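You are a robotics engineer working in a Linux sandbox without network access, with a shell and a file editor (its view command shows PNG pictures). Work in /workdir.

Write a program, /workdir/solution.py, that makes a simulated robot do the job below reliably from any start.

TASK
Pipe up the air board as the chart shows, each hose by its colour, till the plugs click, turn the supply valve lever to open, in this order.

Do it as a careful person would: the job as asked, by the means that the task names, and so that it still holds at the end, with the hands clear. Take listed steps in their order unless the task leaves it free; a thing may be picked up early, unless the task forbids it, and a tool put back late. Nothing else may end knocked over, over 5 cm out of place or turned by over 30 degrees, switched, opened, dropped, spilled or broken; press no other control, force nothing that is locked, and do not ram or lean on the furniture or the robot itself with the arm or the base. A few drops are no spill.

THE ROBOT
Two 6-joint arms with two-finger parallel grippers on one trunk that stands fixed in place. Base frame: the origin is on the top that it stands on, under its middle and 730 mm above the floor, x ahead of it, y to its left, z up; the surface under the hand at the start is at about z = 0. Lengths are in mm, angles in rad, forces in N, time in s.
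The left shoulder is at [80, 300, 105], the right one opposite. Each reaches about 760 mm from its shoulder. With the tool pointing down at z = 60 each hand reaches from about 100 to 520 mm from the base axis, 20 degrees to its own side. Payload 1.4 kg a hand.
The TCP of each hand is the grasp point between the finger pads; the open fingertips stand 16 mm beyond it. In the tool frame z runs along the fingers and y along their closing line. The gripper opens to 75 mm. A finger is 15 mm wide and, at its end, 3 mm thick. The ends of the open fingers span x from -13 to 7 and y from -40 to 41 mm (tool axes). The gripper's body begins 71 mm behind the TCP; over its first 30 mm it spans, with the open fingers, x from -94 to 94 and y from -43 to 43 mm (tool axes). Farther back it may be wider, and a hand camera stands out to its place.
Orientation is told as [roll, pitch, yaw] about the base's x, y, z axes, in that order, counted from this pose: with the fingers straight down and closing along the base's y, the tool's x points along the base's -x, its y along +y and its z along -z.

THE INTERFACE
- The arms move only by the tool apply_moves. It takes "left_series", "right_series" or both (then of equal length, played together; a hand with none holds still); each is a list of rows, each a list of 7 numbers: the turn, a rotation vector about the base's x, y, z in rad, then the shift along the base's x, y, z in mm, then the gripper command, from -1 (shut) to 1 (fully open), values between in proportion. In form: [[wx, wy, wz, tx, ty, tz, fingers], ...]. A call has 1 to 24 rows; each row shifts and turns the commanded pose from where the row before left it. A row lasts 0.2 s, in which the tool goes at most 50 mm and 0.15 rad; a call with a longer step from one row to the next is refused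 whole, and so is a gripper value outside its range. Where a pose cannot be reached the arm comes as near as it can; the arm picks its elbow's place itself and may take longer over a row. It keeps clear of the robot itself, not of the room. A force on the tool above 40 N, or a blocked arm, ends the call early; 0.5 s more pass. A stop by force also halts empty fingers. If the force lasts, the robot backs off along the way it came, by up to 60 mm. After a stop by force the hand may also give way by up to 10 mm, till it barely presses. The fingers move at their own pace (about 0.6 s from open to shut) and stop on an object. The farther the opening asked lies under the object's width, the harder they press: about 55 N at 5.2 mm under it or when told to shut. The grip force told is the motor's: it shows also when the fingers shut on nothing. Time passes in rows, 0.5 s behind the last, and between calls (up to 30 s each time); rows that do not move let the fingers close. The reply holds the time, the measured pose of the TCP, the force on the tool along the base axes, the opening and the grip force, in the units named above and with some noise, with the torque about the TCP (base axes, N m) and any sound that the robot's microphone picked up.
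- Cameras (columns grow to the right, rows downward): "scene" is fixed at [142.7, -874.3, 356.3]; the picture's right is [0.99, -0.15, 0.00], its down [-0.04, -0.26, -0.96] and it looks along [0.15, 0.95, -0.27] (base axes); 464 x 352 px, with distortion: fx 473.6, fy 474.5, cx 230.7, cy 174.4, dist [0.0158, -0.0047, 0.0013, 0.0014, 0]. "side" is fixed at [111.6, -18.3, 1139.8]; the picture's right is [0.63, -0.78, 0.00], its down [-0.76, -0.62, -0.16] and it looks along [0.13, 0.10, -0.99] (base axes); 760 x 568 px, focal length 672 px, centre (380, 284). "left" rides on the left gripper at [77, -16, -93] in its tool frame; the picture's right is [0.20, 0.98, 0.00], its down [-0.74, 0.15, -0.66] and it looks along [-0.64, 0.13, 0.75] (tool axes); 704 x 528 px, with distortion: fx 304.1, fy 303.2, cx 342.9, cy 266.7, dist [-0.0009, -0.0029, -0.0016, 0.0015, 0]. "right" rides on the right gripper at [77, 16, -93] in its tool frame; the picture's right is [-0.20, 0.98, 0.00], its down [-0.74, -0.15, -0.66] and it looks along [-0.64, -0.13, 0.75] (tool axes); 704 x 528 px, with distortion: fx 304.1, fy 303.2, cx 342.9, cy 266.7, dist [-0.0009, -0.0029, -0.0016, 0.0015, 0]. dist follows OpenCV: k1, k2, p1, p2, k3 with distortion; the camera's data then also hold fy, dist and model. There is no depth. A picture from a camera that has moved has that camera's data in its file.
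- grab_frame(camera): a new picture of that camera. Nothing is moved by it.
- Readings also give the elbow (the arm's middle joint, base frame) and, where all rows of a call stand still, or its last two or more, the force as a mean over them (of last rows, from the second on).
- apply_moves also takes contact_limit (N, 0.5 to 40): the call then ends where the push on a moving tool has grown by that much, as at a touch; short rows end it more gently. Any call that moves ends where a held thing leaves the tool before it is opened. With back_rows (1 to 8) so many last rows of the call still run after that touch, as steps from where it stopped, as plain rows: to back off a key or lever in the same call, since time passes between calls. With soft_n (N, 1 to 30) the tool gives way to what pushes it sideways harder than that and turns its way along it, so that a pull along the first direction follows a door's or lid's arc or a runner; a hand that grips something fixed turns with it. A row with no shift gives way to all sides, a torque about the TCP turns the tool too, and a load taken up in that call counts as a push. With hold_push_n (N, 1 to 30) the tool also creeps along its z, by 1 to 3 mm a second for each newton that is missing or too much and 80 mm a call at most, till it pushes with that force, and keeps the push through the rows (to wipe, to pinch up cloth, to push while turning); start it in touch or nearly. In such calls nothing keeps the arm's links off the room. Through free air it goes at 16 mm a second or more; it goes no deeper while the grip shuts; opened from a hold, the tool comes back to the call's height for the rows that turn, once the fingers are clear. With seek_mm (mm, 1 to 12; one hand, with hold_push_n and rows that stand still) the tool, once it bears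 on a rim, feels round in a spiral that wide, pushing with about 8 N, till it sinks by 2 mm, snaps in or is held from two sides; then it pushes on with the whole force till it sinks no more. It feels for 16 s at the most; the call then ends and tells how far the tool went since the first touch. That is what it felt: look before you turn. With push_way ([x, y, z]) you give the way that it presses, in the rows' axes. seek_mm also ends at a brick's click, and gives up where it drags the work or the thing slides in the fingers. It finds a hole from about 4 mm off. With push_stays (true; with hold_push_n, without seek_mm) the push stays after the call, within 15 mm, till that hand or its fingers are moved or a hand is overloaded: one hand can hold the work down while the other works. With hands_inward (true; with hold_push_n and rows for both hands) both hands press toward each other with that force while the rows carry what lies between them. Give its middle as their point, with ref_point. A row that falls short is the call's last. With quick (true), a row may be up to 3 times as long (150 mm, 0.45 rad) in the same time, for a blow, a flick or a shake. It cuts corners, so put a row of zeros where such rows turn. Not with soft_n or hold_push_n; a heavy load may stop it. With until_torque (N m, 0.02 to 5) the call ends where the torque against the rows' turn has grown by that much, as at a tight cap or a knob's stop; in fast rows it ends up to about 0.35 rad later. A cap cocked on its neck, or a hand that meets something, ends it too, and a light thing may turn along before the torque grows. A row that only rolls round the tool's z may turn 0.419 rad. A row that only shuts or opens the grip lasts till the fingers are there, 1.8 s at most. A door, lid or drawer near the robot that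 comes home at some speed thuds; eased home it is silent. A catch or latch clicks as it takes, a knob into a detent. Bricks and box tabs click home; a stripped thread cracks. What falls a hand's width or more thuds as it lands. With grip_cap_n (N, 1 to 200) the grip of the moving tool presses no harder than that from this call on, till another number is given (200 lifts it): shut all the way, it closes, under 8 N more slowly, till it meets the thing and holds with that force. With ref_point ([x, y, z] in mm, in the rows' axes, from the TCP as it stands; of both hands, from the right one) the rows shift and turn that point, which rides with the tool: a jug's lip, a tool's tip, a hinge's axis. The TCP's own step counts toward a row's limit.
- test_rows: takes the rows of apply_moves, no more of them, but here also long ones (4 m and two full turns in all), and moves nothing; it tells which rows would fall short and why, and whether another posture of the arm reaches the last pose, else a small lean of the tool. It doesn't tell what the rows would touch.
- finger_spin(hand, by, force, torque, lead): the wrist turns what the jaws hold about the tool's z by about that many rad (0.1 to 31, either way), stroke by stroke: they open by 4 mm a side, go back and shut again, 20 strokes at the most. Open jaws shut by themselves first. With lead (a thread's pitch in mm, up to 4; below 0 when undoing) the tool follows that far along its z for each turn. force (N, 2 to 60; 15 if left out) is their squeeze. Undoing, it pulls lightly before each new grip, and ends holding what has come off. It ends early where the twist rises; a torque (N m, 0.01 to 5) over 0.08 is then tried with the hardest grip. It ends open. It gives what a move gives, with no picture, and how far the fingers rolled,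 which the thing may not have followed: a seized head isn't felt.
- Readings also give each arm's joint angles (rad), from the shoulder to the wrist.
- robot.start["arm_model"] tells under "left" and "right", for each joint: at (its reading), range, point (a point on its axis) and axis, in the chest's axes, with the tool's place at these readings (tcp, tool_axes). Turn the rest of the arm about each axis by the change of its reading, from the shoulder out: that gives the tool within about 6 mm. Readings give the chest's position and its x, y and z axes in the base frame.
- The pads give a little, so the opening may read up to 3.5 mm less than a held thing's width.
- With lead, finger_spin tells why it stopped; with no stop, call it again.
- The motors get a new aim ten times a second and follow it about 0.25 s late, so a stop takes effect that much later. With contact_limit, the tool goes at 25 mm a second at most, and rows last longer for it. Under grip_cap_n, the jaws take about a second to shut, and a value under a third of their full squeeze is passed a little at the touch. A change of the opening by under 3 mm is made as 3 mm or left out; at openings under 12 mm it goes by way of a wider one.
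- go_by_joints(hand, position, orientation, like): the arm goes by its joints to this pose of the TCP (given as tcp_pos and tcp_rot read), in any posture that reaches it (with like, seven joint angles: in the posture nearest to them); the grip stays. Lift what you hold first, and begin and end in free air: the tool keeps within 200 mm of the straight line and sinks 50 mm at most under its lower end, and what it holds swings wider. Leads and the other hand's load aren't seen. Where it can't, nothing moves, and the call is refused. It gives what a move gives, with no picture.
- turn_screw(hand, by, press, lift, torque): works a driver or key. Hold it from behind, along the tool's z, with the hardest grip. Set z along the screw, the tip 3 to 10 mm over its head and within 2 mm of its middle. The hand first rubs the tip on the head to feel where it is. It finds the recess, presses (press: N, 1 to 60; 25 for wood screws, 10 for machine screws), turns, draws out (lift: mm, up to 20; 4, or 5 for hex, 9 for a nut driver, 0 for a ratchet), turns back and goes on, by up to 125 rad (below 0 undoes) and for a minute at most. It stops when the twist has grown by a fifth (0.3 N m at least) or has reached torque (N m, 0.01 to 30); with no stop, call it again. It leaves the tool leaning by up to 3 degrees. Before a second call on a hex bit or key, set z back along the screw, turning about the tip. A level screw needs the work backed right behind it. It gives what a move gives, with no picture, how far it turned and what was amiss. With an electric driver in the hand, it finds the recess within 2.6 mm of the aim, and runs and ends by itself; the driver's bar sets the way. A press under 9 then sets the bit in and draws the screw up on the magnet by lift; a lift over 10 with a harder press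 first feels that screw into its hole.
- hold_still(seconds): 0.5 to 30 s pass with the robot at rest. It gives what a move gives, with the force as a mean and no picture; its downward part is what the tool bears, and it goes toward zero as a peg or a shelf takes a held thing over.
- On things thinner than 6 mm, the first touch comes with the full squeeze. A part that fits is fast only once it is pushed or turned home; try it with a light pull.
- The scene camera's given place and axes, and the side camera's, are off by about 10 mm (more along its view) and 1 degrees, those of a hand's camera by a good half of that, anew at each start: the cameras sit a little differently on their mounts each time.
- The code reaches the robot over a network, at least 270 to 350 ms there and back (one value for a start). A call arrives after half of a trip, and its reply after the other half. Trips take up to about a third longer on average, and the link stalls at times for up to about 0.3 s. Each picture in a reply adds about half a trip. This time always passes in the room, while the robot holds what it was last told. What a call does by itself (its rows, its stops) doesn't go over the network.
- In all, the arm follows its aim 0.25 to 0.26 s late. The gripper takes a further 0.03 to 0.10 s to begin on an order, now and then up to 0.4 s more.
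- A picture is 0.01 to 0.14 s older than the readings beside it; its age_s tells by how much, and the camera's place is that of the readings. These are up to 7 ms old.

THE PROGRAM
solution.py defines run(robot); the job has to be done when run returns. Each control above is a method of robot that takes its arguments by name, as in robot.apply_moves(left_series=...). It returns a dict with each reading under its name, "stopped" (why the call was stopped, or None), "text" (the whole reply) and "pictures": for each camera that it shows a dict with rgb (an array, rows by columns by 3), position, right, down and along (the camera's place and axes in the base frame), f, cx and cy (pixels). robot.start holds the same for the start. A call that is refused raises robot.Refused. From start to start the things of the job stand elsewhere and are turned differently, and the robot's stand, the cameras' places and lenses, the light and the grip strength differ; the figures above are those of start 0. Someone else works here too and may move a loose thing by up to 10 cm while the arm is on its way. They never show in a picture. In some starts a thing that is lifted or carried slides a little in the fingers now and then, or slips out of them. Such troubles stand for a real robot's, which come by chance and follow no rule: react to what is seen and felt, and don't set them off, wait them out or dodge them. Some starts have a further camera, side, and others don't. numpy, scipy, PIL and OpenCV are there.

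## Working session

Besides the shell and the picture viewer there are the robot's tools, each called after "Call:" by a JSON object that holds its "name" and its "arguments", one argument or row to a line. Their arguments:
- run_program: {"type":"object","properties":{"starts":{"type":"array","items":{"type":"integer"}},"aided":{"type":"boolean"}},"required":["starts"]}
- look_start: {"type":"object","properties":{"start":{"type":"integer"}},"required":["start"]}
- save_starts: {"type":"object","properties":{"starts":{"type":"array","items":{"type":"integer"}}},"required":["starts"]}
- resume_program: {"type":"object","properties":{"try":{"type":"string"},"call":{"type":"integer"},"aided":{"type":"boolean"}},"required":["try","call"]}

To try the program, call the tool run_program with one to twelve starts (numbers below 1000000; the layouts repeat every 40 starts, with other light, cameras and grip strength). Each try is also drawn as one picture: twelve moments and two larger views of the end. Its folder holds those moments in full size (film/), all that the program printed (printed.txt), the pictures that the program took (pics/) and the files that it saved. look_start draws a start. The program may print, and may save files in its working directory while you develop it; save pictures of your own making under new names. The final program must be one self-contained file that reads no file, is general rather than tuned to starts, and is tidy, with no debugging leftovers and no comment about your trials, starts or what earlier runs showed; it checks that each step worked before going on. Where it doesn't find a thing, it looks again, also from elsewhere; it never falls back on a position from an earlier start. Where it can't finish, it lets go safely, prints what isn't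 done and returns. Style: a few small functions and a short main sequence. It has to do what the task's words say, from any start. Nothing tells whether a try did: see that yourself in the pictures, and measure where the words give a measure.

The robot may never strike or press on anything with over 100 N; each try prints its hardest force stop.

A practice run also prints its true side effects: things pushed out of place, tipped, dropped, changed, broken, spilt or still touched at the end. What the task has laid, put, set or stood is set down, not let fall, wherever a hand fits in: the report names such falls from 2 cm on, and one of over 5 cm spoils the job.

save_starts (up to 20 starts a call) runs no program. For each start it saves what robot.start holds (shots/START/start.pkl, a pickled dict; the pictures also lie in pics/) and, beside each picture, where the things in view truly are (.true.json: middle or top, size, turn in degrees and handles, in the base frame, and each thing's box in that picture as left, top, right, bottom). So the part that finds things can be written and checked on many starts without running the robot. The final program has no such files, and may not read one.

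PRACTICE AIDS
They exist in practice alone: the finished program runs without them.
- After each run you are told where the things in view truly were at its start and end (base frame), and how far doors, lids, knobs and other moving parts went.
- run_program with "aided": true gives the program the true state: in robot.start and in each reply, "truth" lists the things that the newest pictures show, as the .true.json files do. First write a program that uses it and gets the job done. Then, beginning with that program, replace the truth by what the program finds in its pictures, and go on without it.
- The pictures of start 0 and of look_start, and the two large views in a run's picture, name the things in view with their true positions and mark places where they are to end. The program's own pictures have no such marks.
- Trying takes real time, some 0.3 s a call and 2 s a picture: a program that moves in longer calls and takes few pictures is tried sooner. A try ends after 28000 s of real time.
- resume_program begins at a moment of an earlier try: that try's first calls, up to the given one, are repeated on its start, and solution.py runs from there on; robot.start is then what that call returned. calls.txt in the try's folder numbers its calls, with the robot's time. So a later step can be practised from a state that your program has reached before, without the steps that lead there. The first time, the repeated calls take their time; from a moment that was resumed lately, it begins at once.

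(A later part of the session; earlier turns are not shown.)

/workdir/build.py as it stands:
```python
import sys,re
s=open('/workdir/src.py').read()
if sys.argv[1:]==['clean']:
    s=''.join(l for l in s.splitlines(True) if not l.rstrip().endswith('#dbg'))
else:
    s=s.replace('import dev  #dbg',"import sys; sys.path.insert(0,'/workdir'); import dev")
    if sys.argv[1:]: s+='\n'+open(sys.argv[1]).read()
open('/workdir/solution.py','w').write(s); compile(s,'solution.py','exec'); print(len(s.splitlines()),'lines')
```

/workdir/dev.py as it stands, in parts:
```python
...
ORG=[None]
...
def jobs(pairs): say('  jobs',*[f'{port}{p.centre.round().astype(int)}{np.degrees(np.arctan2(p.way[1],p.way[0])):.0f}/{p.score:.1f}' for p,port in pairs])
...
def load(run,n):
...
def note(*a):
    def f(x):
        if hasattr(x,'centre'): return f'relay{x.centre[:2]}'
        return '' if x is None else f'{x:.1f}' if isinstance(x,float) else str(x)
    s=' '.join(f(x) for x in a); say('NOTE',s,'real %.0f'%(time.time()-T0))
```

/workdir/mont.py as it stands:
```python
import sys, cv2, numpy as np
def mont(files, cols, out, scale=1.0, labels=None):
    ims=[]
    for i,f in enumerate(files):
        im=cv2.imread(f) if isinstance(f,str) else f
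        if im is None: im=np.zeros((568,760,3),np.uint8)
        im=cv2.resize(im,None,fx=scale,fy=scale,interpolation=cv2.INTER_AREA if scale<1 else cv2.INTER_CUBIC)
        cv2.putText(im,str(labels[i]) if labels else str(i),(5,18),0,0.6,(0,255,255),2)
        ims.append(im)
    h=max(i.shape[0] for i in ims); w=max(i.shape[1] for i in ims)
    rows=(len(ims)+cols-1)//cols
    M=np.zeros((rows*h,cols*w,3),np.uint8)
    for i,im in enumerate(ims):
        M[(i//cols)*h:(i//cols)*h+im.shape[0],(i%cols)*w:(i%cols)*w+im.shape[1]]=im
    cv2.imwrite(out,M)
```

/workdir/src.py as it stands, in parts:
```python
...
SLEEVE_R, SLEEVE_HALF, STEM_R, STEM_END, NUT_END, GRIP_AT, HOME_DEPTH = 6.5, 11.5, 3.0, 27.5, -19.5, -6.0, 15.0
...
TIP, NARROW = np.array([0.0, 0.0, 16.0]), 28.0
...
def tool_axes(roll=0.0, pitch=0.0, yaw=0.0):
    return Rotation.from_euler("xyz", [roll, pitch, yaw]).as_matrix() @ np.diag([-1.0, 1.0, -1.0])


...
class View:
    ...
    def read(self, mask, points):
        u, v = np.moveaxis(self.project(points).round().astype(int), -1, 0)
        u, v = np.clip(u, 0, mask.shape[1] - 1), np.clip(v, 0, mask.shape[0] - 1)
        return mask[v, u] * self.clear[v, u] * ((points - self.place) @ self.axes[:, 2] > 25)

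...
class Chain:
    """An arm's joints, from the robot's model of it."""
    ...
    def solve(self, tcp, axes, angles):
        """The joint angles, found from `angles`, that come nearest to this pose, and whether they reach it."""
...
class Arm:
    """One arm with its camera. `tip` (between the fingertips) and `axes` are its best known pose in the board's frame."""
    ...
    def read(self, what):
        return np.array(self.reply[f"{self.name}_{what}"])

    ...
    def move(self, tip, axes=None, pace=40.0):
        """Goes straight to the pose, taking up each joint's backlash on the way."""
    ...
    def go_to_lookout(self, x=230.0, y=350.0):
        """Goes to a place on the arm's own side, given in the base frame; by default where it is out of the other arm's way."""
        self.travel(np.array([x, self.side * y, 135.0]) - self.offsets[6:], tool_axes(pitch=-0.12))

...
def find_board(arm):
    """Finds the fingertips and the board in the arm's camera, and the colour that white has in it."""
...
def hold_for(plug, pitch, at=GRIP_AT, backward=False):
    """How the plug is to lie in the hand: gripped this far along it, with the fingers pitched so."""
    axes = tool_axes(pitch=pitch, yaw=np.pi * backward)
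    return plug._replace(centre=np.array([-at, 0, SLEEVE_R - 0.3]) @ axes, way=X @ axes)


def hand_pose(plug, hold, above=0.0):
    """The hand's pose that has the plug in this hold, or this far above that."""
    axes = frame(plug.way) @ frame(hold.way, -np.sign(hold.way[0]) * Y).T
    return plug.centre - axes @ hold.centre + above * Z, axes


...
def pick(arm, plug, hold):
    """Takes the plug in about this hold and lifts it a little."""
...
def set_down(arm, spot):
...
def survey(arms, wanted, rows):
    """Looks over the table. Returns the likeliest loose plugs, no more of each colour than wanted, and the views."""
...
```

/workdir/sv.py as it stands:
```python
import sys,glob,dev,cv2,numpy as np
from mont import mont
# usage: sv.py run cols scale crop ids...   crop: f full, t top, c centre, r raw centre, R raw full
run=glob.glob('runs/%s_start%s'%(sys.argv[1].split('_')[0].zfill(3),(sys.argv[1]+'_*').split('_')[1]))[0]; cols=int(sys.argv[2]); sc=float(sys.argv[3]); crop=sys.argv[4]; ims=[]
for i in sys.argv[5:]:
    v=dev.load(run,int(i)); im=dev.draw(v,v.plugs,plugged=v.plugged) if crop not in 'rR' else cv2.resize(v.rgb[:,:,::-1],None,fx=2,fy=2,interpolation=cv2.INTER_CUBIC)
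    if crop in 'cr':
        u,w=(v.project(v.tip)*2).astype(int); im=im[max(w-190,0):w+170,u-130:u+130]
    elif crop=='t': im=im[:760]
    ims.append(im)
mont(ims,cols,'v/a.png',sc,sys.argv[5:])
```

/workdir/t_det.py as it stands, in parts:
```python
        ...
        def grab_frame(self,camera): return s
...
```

View /workdir/v/a.png

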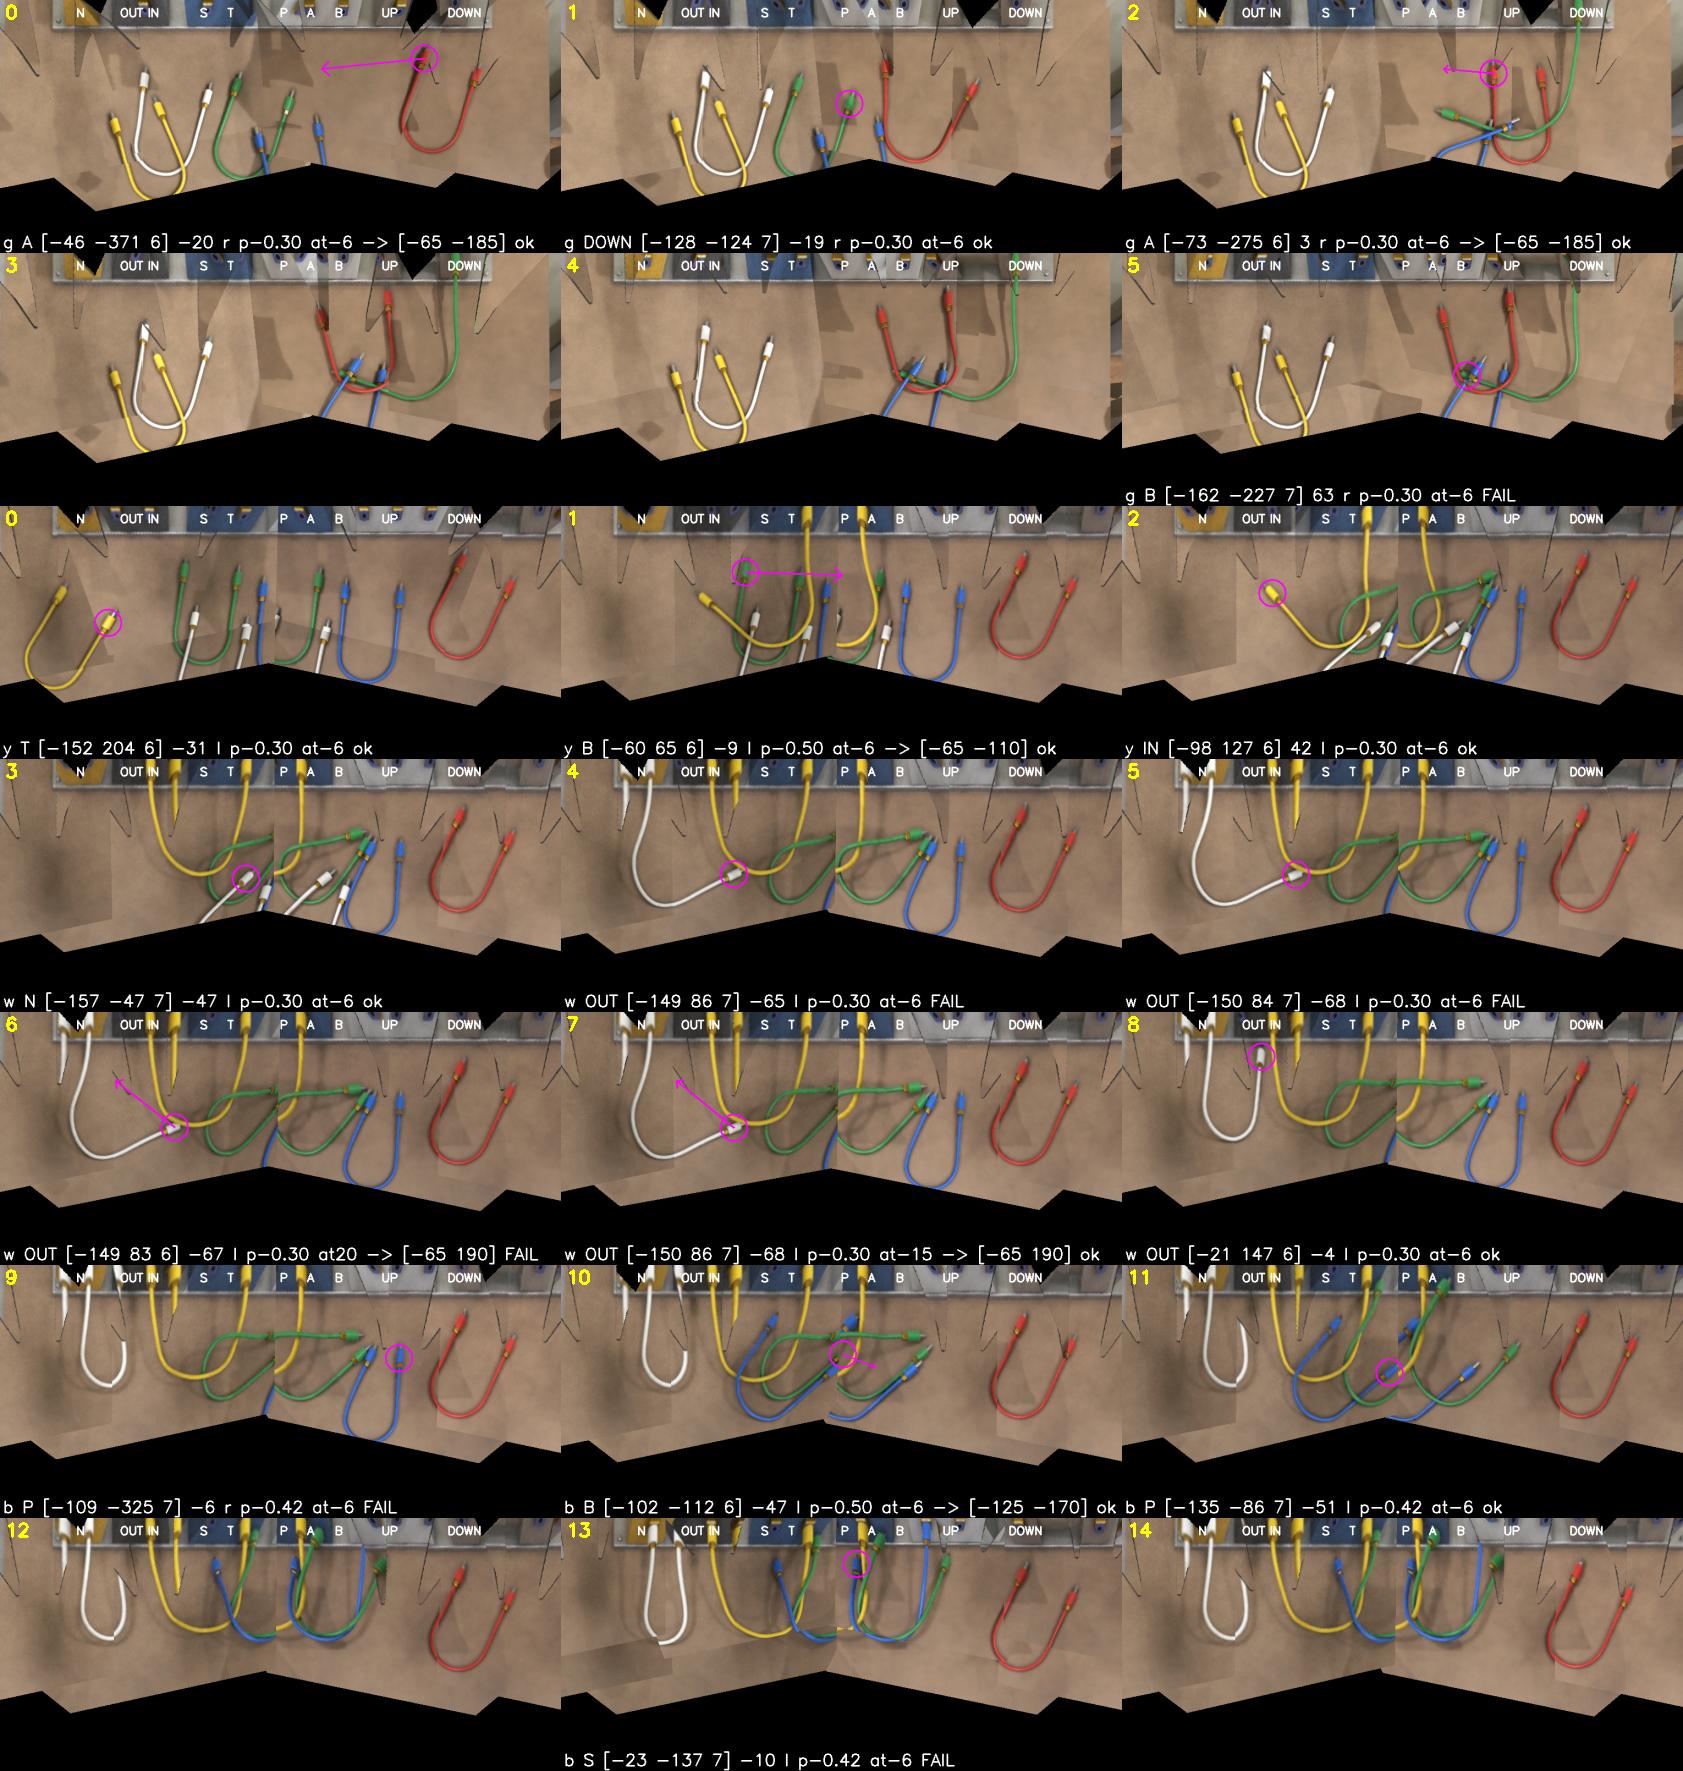

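```bash
cd /workdir && grep -h "NOTE board" runs/020_start*/trace.txt | cut -c1-140; python tr.py 20_2 13 37 | grep -v "aim miss" | sed "s/{'tilt.*}//; s/ERR//" | cut -c1-170 | head -60
```

```text
NOTE board left [429.7 127.3  -0.0] [ 0.0  0.2  0.0  0.0 -0.5 -0.3] [  69.3  -13.5 -108.2] [207.5 201.2 194.6] real 14
NOTE board right [443.2 121.6   2.3] [-0.6 -2.2  1.3 -3.8  0.9  1.9] [  80.1   14.4 -117.1] [146.8 142.6 131.0] real 28
NOTE board left [426.2 126.8  -0.7] [ 0.6  0.8 -0.5  0.9 -0.4 -1.6] [  69.4  -15.7 -103.9] [222.1 226.9 224.5] real 18
NOTE board right [436.4 129.0   1.3] [-1.1 -1.4  0.8 -2.1 -2.7  0.8] [  73.7   17.6 -101.6] [238.9 232.8 216.5] real 32
NOTE board left [429.1 133.7   0.1] [ 0.3 -0.1  0.2  0.2  3.4  1.3] [  73.5  -20.8 -114.1] [214.5 216.9 212.3] real 15
NOTE board right [434.3 131.6   0.6] [ 0.9 -0.4 -0.0 -1.8  0.8 -1.5] [  78.7   19.7 -108.0] [192.9 194.0 191.3] real 30
NOTE board left [425.5 231.1  -1.4] [-0.2  1.1 -0.6  1.9  0.5  0.7] [  81.7  -17.9 -106.4] [185.0 186.9 176.0] real 63
NOTE board right [436.7 225.2   1.9] [-1.2 -1.6  1.3 -2.3 -0.7  2.6] [  74.0   17.4 -105.5] [230.9 226.1 210.3] real 77
NOTE board left [431.8  79.8   0.1] [ 0.1 -0.2 -0.1 -0.7 -1.3 -0.9] [  79.4  -18.2 -113.0] [220.4 220.3 209.9] real 12
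NOTE board right [422.0  85.0  -1.1] [ 0.1  1.0 -0.5  2.0 -0.2 -0.3] [  69.0   13.0 -102.9] [248.1 246.5 237.7] real 23
NOTE board left [423.4  33.1  -0.5] [-0.5  0.8 -0.1  1.3 -0.7 -0.5] [  73.9  -16.1 -105.6] [234.8 233.5 228.2] real 11
NOTE board right [430.2 172.4   0.5] [-0.8 -0.6  0.4 -0.3 -0.7  1.3] [  77.8   21.5 -108.6] [216.6 222.5 216.0] real 22
 |v13 over [-41.5 70.7 6.6] yaw -18 tilt -0 q 0.93  [0.3 -0.6 -0.4] -0 
l t 48.00 4 [-47.9 72.4 1.6] [-0.0 -23.7 -18.3] F [-0.7 -0.4 6.6] w 27.60
lanes 13.00 13.00 down [-0.7 -0.1 1.2]
l t 49.50 2 [-48.2 71.4 1.3] [-0.5 -23.8 -18.1] F [-0.9 0.6 3.4] w 12.00
held [-8.2 0.0 -2.2] [-91.3 -0.0 40.8] width 12.00
l t 51.40 5 [-51.6 72.5 26.0] [-0.6 -22.7 -18.0] F [0.1 0.0 -1.8] w 11.60
l t 53.50 6 [-57.7 72.0 118.2] [0.0 -24.4 -18.1] F [0.7 0.4 -1.0] w 11.60
l t 57.30 15 [-70.8 -222.4 119.5] [-0.1 -26.5 -0.5] F [-3.1 6.1 -4.8] w 11.60
l t 60.20 7 [-45.0 -217.5 40.4] [0.1 -23.9 -0.1] F [0.3 -1.3 1.1] w 11.60
l t 62.20 2 [-38.4 -219.4 37.5] [0.3 -23.8 -0.7] F [-6.3 7.9 -2.9] w 11.60
l t 64.20 2 [-36.2 -222.6 40.5] [0.2 -23.9 -0.2] F [-3.8 4.6 -2.8] w 11.60
l t 66.10 2 [-33.0 -221.2 41.2] [-0.1 -23.9 0.1] F [0.3 -1.9 1.0] w 11.60
l t 68.00 2 [-36.0 -216.8 31.8] [0.8 -22.8 -0.1] F [-0.6 -0.3 -0.5] w 11.60
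l t 70.00 2 [-34.3 -219.3 37.9] [-0.1 -23.6 0.2] F [4.1 -5.4 0.0] w 11.60
l t 71.90 2 [-36.1 -218.1 36.4] [0.4 -23.3 -0.0] F [1.3 -1.1 0.5] w 11.60
l t 73.90 2 [-34.6 -219.3 43.0] [-0.3 -23.8 0.2] F [1.6 -1.5 0.4] w 11.60
l t 75.80 2 [-35.4 -221.1 42.5] [-0.5 -23.2 0.1] F [-0.9 1.7 -0.1] w 11.60
l t 77.50 4 [-30.3 -221.1 43.0] [-0.4 -22.7 -0.5] F [-4.7 4.1 -1.4] w 11.60
l t 80.80 11 [-30.9 -221.5 37.2] [-0.1 -22.3 -1.1] F [-5.5 5.7 -2.1] w 11.60 |v23 miss[-2.2 -1.8 0.5] yaw -2 tilt -1 q 0.85  [-0.8 0.5 0.8] 0  h [-6.9 0.0 -2.8] stem [-0.
l t 83.10 4 [-44.6 -223.4 34.7] [0.2 -22.3 -1.4] F [5.8 -7.9 1.4] w 11.60
l t 85.00 2 [-38.4 -219.0 41.8] [0.2 -23.2 -0.1] F [0.7 -1.7 -0.1] w 11.60
l t 87.00 2 [-33.9 -220.8 42.4] [-0.4 -23.7 -0.1] F [-0.4 0.2 0.7] w 11.60
l t 88.90 2 [-35.7 -219.7 42.4] [-0.1 -23.2 0.2] F [-3.5 4.4 -1.3] w 11.60
l t 90.80 2 [-33.5 -220.6 43.1] [-0.2 -23.6 0.1] F [0.5 -0.3 0.8] w 11.60
l t 92.80 2 [-35.3 -220.0 38.2] [-0.1 -23.1 -0.2] F [-1.2 2.1 0.2] w 11.60
l t 95.10 4 [-32.4 -217.9 37.3] [0.7 -22.2 -0.8] F [-4.4 5.3 -2.1] w 11.60
l t 98.20 11 [-32.5 -217.9 35.5] [0.9 -21.8 -1.3] F [-0.7 -2.6 1.9] w 11.60 |v30 yaw -1 tilt -1 q 0.79  [-0.6 0.4 0.0] 1  h [-7.0 -0.0 -2.7] stem [-0.1 -219.1 39.4]
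l t 100.50 4 [-42.7 -216.4 29.7] [1.3 -21.7 -1.1] F [4.4 -4.0 0.7] w 11.60
l t 102.40 2 [-36.3 -219.9 40.4] [-0.0 -24.0 -0.1] F [1.8 -0.4 -1.0] w 11.60
l t 104.70 4 [-27.4 -224.6 49.9] [-1.4 -24.8 0.2] F [-4.7 4.6 -1.5] w 11.60
l t 107.80 11 [-23.4 -224.4 49.8] [-1.4 -25.2 0.2] F [-1.5 2.3 -0.3] w 11.60 |v33 yaw -0 tilt 2 q 0.81  [-0.4 0.5 -0.0] 1  h [-6.9 0.0 -2.8] stem [9.0 -224.6 56.8]
l t 113.00 19 [-19.6 -224.7 50.2] [-1.9 -26.1 0.6] F [3.2 -5.1 3.6] w 11.60 |v34 yaw -0 tilt 3 q 0.94  [-0.6 0.1 0.9] 1  h [-7.0 0.0 -2.8] stem [11.9 -226.0 57.0]
pressed 26 11.86 False
l t 119.20 23 [-23.5 -226.5 50.0] [-1.8 -25.8 0.3] F [1.0 -1.2 1.7] w 11.60 |v35 yaw -0 tilt 3 q 0.93  [-0.2 0.1 0.8] 1  h [-6.9 0.0 -2.8] stem [10.3 -225.0 56.9]
pressed 31 10.27 False
l t 121.30 2 [-23.8 -224.2 49.8] [-1.4 -25.3 0.3] F [-1.2 2.3 -1.1] w 21.40 |v36
l t 123.20 2 [-23.6 -224.0 49.8] [-1.5 -25.5 0.3] F [-1.8 2.5 -0.8] w 21.40
l t 124.80 4 [-33.8 -219.9 95.2] [-1.5 -25.2 0.6] F [-1.2 1.9 -1.1] w 21.40
NOTE STEP g B [-41 70 6] -19 l p-0.42 at-6 FAIL t=125 v36 real 195
l t 128.30 13 [-213.2 218.7 134.9] [0.6 -2.5 0.1] F [-1.0 -0.8 -1.2] w 27.50
r t 131.10 10 [-29.8 -208.9 90.3] [1.8 -17.9 -0.2] F [3.0 1.1 1.2] w 27.60
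NOTE check B real 201
r t 133.10 2 [-36.7 -197.5 88.5] [-0.3 -17.0 0.1] F [-2.8 -3.1 -1.2] w 27.60
```

```bash
cd /workdir && python tr.py 20_6 207 292 | grep -v "aim miss" | sed "s/{'tilt.*}//; s/ERR//" | cut -c1-150 | awk 'NR<22 || NR%12==0' | head -40; python sv.py 20_1 3 0.42 f 186 187 188 196 197 198; cp v/a.png v/b.png;  python sv.py 20_6 3 0.42 f 168 169 170 215 220 240; python - <<'EOF'
import cv2,numpy as np
cv2.imwrite('/workdir/v/a.png',np.vstack([cv2.imread('/workdir/v/b.png')[:445],cv2.imread('/workdir/v/a.png')]))
EOF
```

```text
 |v207 UNPL near [-225.5 -196.2 12.2] yaw -78 tilt -2 q 1.39  [-0.7 -1.1 5.1] -2 
l t 828.00 5 [-218.6 -194.8 55.6] [1.2 -23.4 -78.0] F [1.4 -1.6 1.1] w 27.60
two 208 red [-225.5 -196.1 12.3] yaw -78 tilt -2 q 0.62  [-0.7 -1.0 5.2] -2 
l t 830.40 4 [-228.2 -189.9 23.3] [-0.6 -22.1 -77.5] F [0.0 0.4 1.3] w 27.60
l t 832.70 4 [-228.7 -189.4 4.7] [-0.2 -22.0 -77.0] F [-0.2 0.6 1.9] w 27.60
lanes 13.00 13.00 down [-1.8 1.1 -1.4]
l t 834.10 2 [-228.9 -189.4 4.6] [-0.1 -22.0 -77.0] F [0.5 1.6 2.9] w 11.40
held [-9.9 0.0 -4.1] [-91.6 -0.0 40.1] width 11.40
l t 836.00 5 [-228.9 -188.0 31.7] [-0.2 -21.7 -77.0] F [0.1 0.0 -1.4] w 11.40
l t 837.90 5 [-228.1 -189.2 100.5] [-0.0 -23.6 -76.9] F [-0.2 0.1 -1.9] w 11.40
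l t 841.50 13 [-76.3 -304.5 103.4] [3.8 -26.2 -2.0] F [-0.4 -0.7 0.1] w 11.40
l t 844.50 7 [-38.5 -304.4 35.4] [0.0 -24.3 -0.5] F [-2.3 1.2 0.2] w 11.40
l t 846.40 2 [-32.4 -303.6 35.4] [0.4 -23.1 -0.3] F [-6.2 6.8 -2.8] w 11.40
l t 848.40 2 [-32.8 -303.6 35.9] [0.9 -22.6 -0.7] F [-7.3 6.2 -3.0] w 11.40
l t 850.30 2 [-32.3 -304.5 34.1] [0.5 -22.7 -0.2] F [1.5 -2.9 0.8] w 11.40
l t 852.30 2 [-25.8 -305.8 31.9] [-0.1 -23.9 0.0] F [0.5 -3.5 -2.0] w 11.40
l t 854.20 2 [-25.5 -306.1 32.3] [-0.2 -24.0 -0.1] F [2.4 -5.4 -1.6] w 11.40
l t 856.10 2 [-25.7 -306.2 32.3] [-0.3 -23.9 0.3] F [-2.5 3.1 -8.1] w 11.40
l t 858.10 2 [-25.9 -306.0 34.4] [-0.1 -23.9 0.1] F [-3.2 3.5 -8.8] w 11.40
l t 860.10 2 [-25.9 -306.2 33.7] [-0.2 -25.8 -0.3] F [4.8 -4.9 -3.9] w 11.40
l t 861.80 4 [-25.2 -304.6 33.5] [0.1 -24.6 -1.0] F [-5.3 3.1 -7.5] w 11.40
l t 869.70 2 [-21.9 -303.8 33.8] [0.2 -26.1 0.2] F [0.4 0.0 -5.4] w 11.40
l t 894.50 3 [-18.3 -303.6 40.9] [0.1 -30.4 0.4] F [-0.3 -1.4 1.1] w 11.40
l t 922.10 2 [-14.8 -304.2 35.5] [0.4 -32.5 -0.7] F [-5.6 3.3 -2.6] w 11.40
l t 947.70 4 [-11.3 -304.4 39.2] [1.0 -34.3 -0.8] F [-12.9 6.8 -2.5] w 11.40
l t 973.00 4 [-8.1 -301.3 47.7] [1.0 -37.0 0.1] F [-10.4 5.1 -5.1] w 11.40
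l t 998.40 4 [-5.1 -307.1 37.1] [-0.4 -36.2 -0.7] F [-9.8 4.8 -0.5] w 11.40
l t 1023.70 4 [-7.2 -300.6 35.7] [0.7 -32.3 -0.7] F [-6.0 4.8 -1.9] w 11.40
l t 1051.00 5 [-56.0 -308.8 30.8] [-1.7 -37.3 2.0] F [3.4 -3.6 1.6] w 11.40
```

View /workdir/v/a.png

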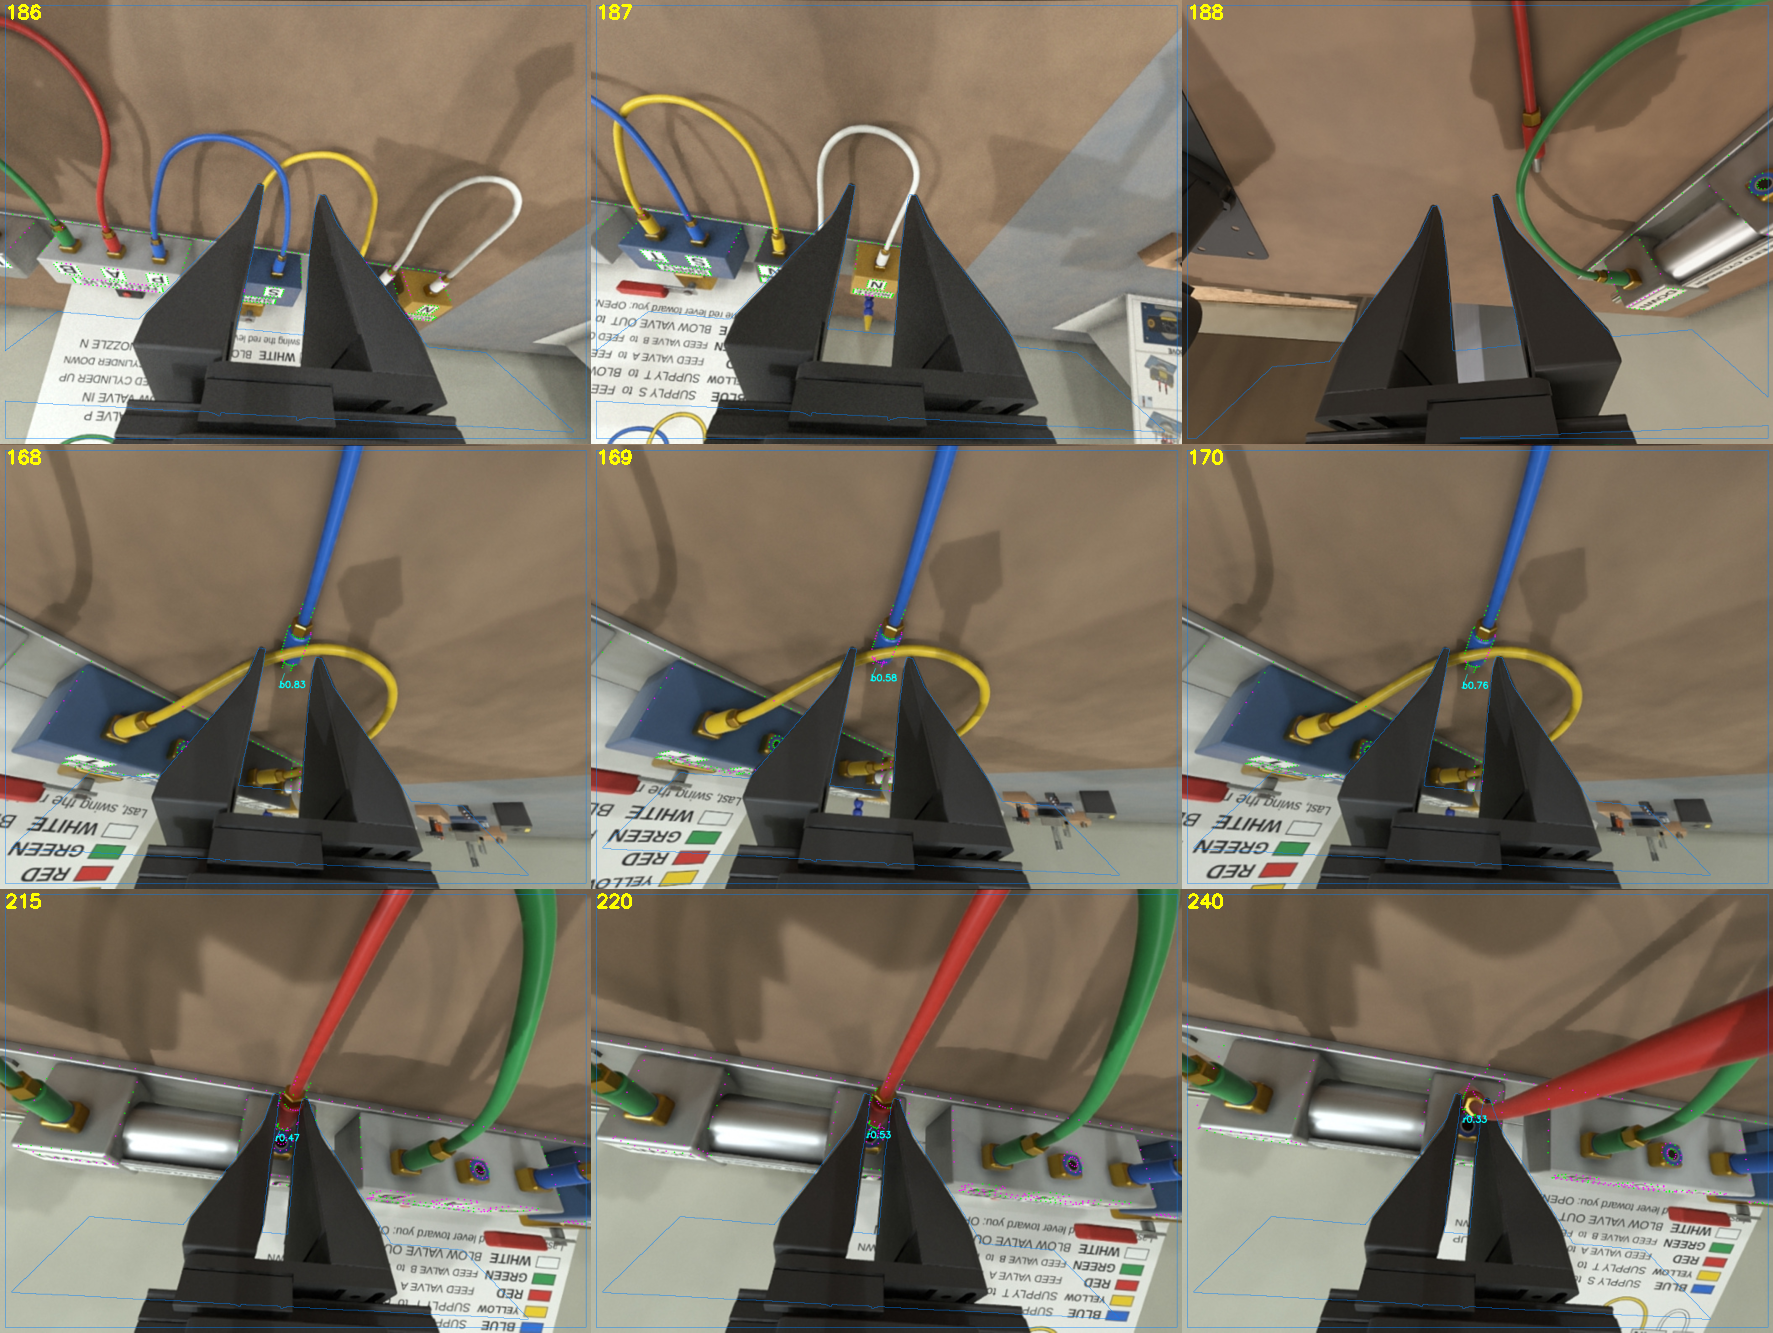

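```bash
cd /workdir && cat > x_hang.py <<'EOF'
def tell(robot, arm, colour, tag):
    out = []
    for cam in ("scene", "side"):
        try: a = robot.grab_frame(camera=cam)
        except Exception: continue
        cv2.imwrite(f"h_{tag}_{cam}.png", a["pictures"][cam]["rgb"][:, :, ::-1])
        T = a["truth"]; T = T["things"] if isinstance(T, dict) else T
        out += [(t["name"][0], tuple((np.array(t["centre"]) - dev.ORG[0]).astype(int).tolist()), t.get("yaw", 0) + 90) for t in T if t["name"] == colour + " hose plug"]
    dev.note(tag, arm.tip.round(), arm.read("contact_force"), sorted(set(out)))

def run(robot):
    plugged = set()
    arms = [Arm(robot, name, plugged) for name in ("left", "right")]
    for arm in arms:
        find_board(arm)
    for colour in ("red", "green"):
        plugs, views = survey(arms, {colour: 2}, 1)
        plug = min(plugs, key=lambda p: p.centre[1])
        arm = arms[1]
        hold = hold_for(plug, -0.3)
        if not pick(arm, plug, hold):
            continue
        for z in (100, 160, 220, 280):
            arm.move(*hand_pose(plug._replace(centre=np.r_[-90, plug.centre[1], z], way=X), arm.held), pace=15)
            tell(robot, arm, colour, f"{colour}{z}")
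        y = -320 if colour == "green" else -250
        for z in (280, 200, 140, 90, 45):
            arm.move(*hand_pose(plug._replace(centre=np.r_[-70, y, z], way=X), arm.held), pace=15)
            tell(robot, arm, colour, f"{colour}down{z}")
        set_down(arm, plug._replace(centre=np.r_[-70, y, SLEEVE_R], way=X))
        arm.go_to_lookout()
        tell(robot, arm, colour, f"{colour}end")
    plugs, views = survey(arms, {colour: 2}, 1)
    dev.jobs([])
EOF
python build.py x_hang.py; cat > t_reach.py <<'EOF'
import pickle,numpy as np,dev
from src import *
st=pickle.load(open('shots/0/start.pkl','rb'))
c=Chain(st['arm_model']['left'],np.array(st['chest position']))
def q(x,y,z,pitch,yaw=0):
    ax=tool_axes(pitch=pitch,yaw=yaw); a,f=c.solve(np.array([x,y,z])-ax@TIP,ax,c.at)
    m=min((a-c.range[:,0]).min(),(c.range[:,1]-a).min())
    return f'{a[2]:.1f}/{m:.1f}' if f else '   -   '
print('port: y',list(range(-80,61,20)))
for p in (-.3,-.36,-.42): print(p,*[q(410,y,40,p) for y in range(-80,61,20)])
print('high; y',(-60,0,60,150,300,500))
for x,z in ((360,200),(360,280),(300,280),(260,280),(300,200)):
  for p in (-.3,-.6): print(x,z,p,*[q(x,y,z,p) for y in (-60,0,60,150,300,500)])
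EOF
python t_reach.py
```

```text
1076 lines
port: y [-80, -60, -40, -20, 0, 20, 40, 60]
-0.3 0.5/0.1 0.8/0.3 0.9/0.4 1.1/0.4 1.2/0.5 1.3/0.5 1.4/0.6 1.5/0.6
-0.36 0.7/0.3 0.9/0.4 1.1/0.5 1.2/0.5 1.3/0.6 1.4/0.6 1.5/0.6 1.5/0.7
-0.42 0.9/0.4 1.0/0.5 1.2/0.5 1.3/0.6 1.4/0.6 1.5/0.7 1.5/0.7 1.6/0.8
high; y (-60, 0, 60, 150, 300, 500)
360 200 -0.3    -       -    0.9/-0.0 1.2/0.1 1.4/0.1 1.1/0.0
360 200 -0.6 0.5/-0.0 1.1/0.2 1.3/0.3 1.6/0.4 1.8/0.5 1.5/0.4
360 280 -0.3    -       -       -       -    0.8/-0.3    -   
360 280 -0.6    -       -    0.7/-0.1 1.1/0.1 1.3/0.2 0.9/0.0
300 280 -0.3    -       -       -    0.8/-0.3 1.1/-0.2 0.6/-0.4
300 280 -0.6    -       -    0.9/-0.1 1.3/0.0 1.4/0.1 1.1/-0.0
260 280 -0.3    -       -    0.5/-0.5 1.0/-0.3 1.2/-0.2 0.8/-0.4
260 280 -0.6    -    0.5/-0.3 1.0/-0.2 1.3/-0.0 1.5/0.1 1.2/-0.1
300 200 -0.3    -    0.8/-0.1 1.2/0.0 1.5/0.1 1.6/0.1 1.3/0.1
300 200 -0.6 0.8/0.0 1.2/0.2 1.5/0.3 1.7/0.4 1.9/0.4 1.6/0.3
```

Call:
{"name": "run_program", "arguments": {
  "starts": [0,7],
  "aided": true
}}

```text
start 0: the program ran to its end; ended at 127 s after 95 calls; force stops 0; side effects: none; picture: runs/021_start0/film.png
truly, at the start (base frame, mm): yellow air hose middle [176.0, 254.0, 5.0]; yellow hose plug middle [288.0, 287.0, 7.0], turned -98.0 degrees; yellow hose plug middle [263.0, 182.0, 7.0], turned -103.0 degrees; white air hose middle [279.0, 204.0, 4.0]; white hose plug middle [374.0, 265.0, 7.0], turned -84.0 degrees; white hose plug middle [385.0, 166.0, 7.0], turned -83.0 degrees; green air hose middle [267.0, 16.0, 4.0]; green hose plug middle [361.0, 76.0, 7.0], turned -85.0 degrees; green hose plug middle [373.0, -24.0, 7.0], turned -84.0 degrees; blue air hose middle [186.0, 4.0, 8.0];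 blue hose plug middle [294.0, -2.0, 7.0], turned -120.0 degrees; blue hose plug middle [258.0, -82.0, 7.0], turned -115.0 degrees; red air hose middle [244.0, -99.0, 4.0]; red hose plug middle [356.0, -116.0, 7.0], turned -125.0 degrees; red hose plug middle [299.0, -198.0, 7.0], turned -125.0 degrees; supply valve lever middle [516.0, 83.0, 81.0], turned to 0.0 degrees (shut 0.0, open 90.0)
truly, at the end (base frame, mm): yellow air hose middle [176.0, 254.0, 5.0]; yellow hose plug middle [288.0, 287.0, 7.0], turned -98.0 degrees; yellow hose plug middle [263.0, 182.0, 7.0], turned -103.0 degrees; white air hose middle [279.0, 204.0, 4.0]; white hose plug middle [374.0, 265.0, 7.0], turned -84.0 degrees; white hose plug middle [385.0, 166.0, 7.0], turned -83.0 degrees; green air hose middle [267.0, 16.0, 4.0]; green hose plug middle [361.0, 76.0, 7.0], turned -85.0 degrees; green hose plug middle [373.0, -22.0, 7.0], turned -84.0 degrees; blue air hose middle [204.0, -36.0, 6.0]; blue hose plug middle [301.0, -7.0, 7.0], turned -100.0 degrees; blue hose plug middle [306.0, -54.0, 7.0], turned -75.0 degrees; red air hose middle [249.0, -89.0, 7.0]; red hose plug middle [344.0, -40.0, 7.0], turned -90.0 degrees; red hose plug middle [355.0, -122.0, 7.0], turned -82.0 degrees; supply valve lever middle [516.0, 83.0, 81.0], turned to 0.0 degrees (shut 0.0, open 90.0)
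truly, parts that move: supply valve lever turns from 0 (shut) to 90 (open) degrees: 0 at the start, 0 to 0 on the way, 0 at the end

start 7: the program ran to its end; ended at 167 s after 128 calls; force stops 0; side effects: none; picture: runs/021_start7/film.png
truly, at the start (base frame, mm): yellow air hose middle [182.0, 197.0, 6.0]; yellow hose plug middle [262.0, 271.0, 7.0], turned -74.0 degrees; yellow hose plug middle [292.0, 191.0, 7.0], turned -68.0 degrees; white air hose middle [232.0, 182.0, 4.0]; white hose plug middle [345.0, 218.0, 7.0], turned -98.0 degrees; white hose plug middle [315.0, 103.0, 7.0], turned -106.0 degrees; green air hose middle [224.0, 35.0, 4.0]; green hose plug middle [335.0, 49.0, 7.0], turned -109.0 degrees; green hose plug middle [303.0, -45.0, 7.0], turned -109.0 degrees; blue air hose middle [145.0, -64.0, 5.0]; blue hose plug middle [234.0, 9.0, 7.0], turned -77.0 degrees; blue hose plug middle [255.0, -98.0, 7.0], turned -81.0 degrees; red air hose middle [273.0, -307.0, 4.0]; red hose plug middle [384.0, -291.0, 7.0], turned -109.0 degrees; red hose plug middle [353.0, -386.0, 7.0], turned -108.0 degrees; supply valve lever middle [516.0, 33.0, 81.0], turned to 0.0 degrees (shut 0.0, open 90.0)
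truly, at the end (base frame, mm): yellow air hose middle [182.0, 197.0, 6.0]; yellow hose plug middle [262.0, 271.0, 7.0], turned -74.0 degrees; yellow hose plug middle [292.0, 191.0, 7.0], turned -68.0 degrees; white air hose middle [232.0, 182.0, 4.0]; white hose plug middle [345.0, 218.0, 7.0], turned -98.0 degrees; white hose plug middle [315.0, 103.0, 7.0], turned -106.0 degrees; green air hose middle [232.0, -195.0, 9.0]; green hose plug middle [277.0, -73.0, 10.0], turned -47.0 degrees; green hose plug middle [359.0, -238.0, 7.0], turned -86.0 degrees; blue air hose middle [176.0, -72.0, 9.0]; blue hose plug middle [263.0, -124.0, 22.0], turned -140.0 degrees; blue hose plug middle [256.0, -100.0, 7.0], turned -83.0 degrees; red air hose middle [262.0, -155.0, 4.0]; red hose plug middle [358.0, -109.0, 7.0], turned -90.0 degrees; red hose plug middle [366.0, -173.0, 7.0], turned -74.0 degrees; supply valve lever middle [516.0, 33.0, 81.0], turned to 0.0 degrees (shut 0.0, open 90.0)
truly, parts that move: supply valve lever turns from 0 (shut) to 90 (open) degrees: 0 at the start, 0 to 0 on the way, 0 at the end
```

```bash
cd /workdir && grep NOTE runs/021_start7/trace.txt | tail -n +3 | sed 's/NOTE //; s/real.*//; s/  */ /g' | cut -c1-170; python - <<'EOF'
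import cv2
from mont import mont
tags=['red100','red160','red220','red280','reddown140','reddown45']
ims=[cv2.resize(cv2.imread(f'runs/021_start7/h_{t}_scene.png')[20:300,150:464],None,fx=1.8,fy=1.8,interpolation=cv2.INTER_CUBIC) for t in tags]
mont(ims,3,'v/a.png',1,tags)
EOF
```

```text
red100 [ -96.0 -466.0 94.0] [ 0.2 0.9 -1.6] [('r', (-88, -465, 99), 1.0), ('r', (-75, -372, 7), 5.0)] 
red160 [ -96.0 -467.0 154.0] [-1.5 0.6 -3.1] [('r', (-97, -376, 9), 35.0), ('r', (-89, -467, 160), 0.0)] 
red220 [ -93.0 -467.0 213.0] [-3.0 0.7 -3.5] [('r', (-127, -383, 15), 69.0), ('r', (-88, -467, 218), 0.0)] 
red280 [ -95.0 -468.0 236.0] [-4.1 1.7 -5.4] [('r', (-149, -392, 18), 83.0), ('r', (-89, -467, 241), 0.0)] 
reddown280 [ -89.0 -411.0 239.0] [ 3.1 -2.3 2.6] [('r', (-143, -347, 19), 80.0), ('r', (-82, -412, 244), 0.0)] 
reddown200 [ -85.0 -256.0 194.0] [-1.6 -2.2 -3.6] [('r', (-103, -216, 14), 47.0), ('r', (-74, -260, 200), 0.0)] 
reddown140 [ -75.0 -249.0 139.0] [2.4 2.0 1.7] [('r', (-76, -189, 8), 18.0), ('r', (-63, -253, 145), 0.0)] 
reddown90 [ -78.0 -251.0 86.0] [-0.2 -0.5 0.0] [('r', (-70, -185, 7), 3.0), ('r', (-65, -254, 92), 1.0)] 
reddown45 [ -78.0 -250.0 40.0] [-0.2 -0.9 2.1] [('r', (-70, -188, 7), 1.0), ('r', (-64, -254, 46), 1.0)] 
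redend [-191.0 -423.0 134.0] [-0.2 0.2 -2.8] [('r', (-70, -189, 7), 0.0), ('r', (-62, -253, 7), 16.0)] 
green100 [ -96.0 -124.0 95.0] [-2.5 -2.4 -1.9] [('g', (-89, -123, 100), 1.0), ('g', (-83, -22, 7), 7.0)] 
green160 [ -93.0 -122.0 152.0] [-1.5 -3.9 -2.7] [('g', (-89, -14, 7), 33.0), ('g', (-86, -122, 158), 0.0)] 
green220 [ -90.0 -119.0 196.0] [ 1.7 1.0 -0.2] [('g', (-98, -17, 8), 86.0), ('g', (-83, -120, 202), 0.0)] 
green280 [ -90.0 -119.0 196.0] [-0.4 -0.8 -2.5] [('g', (-98, -17, 8), 86.0), ('g', (-83, -120, 202), 0.0)] 
greendown280 [ -88.0 -178.0 223.0] [1.7 2.8 1.0] [('g', (-128, -50, 10), 110.0), ('g', (-83, -178, 227), 1.0)] 
greendown200 [ -79.0 -320.0 195.0] [3.7 2.0 3.8] [('g', (-165, -143, 8), 93.0), ('g', (-75, -317, 199), 0.0)] 
greendown140 [ -76.0 -319.0 135.0] [ 3.4 -0.3 1.4] [('g', (-162, -145, 8), 72.0), ('g', (-70, -317, 139), 0.0)] 
greendown90 [ -77.0 -320.0 86.0] [0.0 0.2 0.5] [('g', (-155, -150, 8), 56.0), ('g', (-71, -318, 91), 0.0)] 
greendown45 [ -76.0 -320.0 37.0] [ 0.4 -0.5 2.0] [('g', (-152, -153, 9), 46.0), ('g', (-69, -318, 42), 0.0)] 
greenend [-188.0 -424.0 138.0] [ 0.4 1.0 -1.3] [('g', (-151, -153, 10), 43.0), ('g', (-69, -318, 7), 4.0)] 
```

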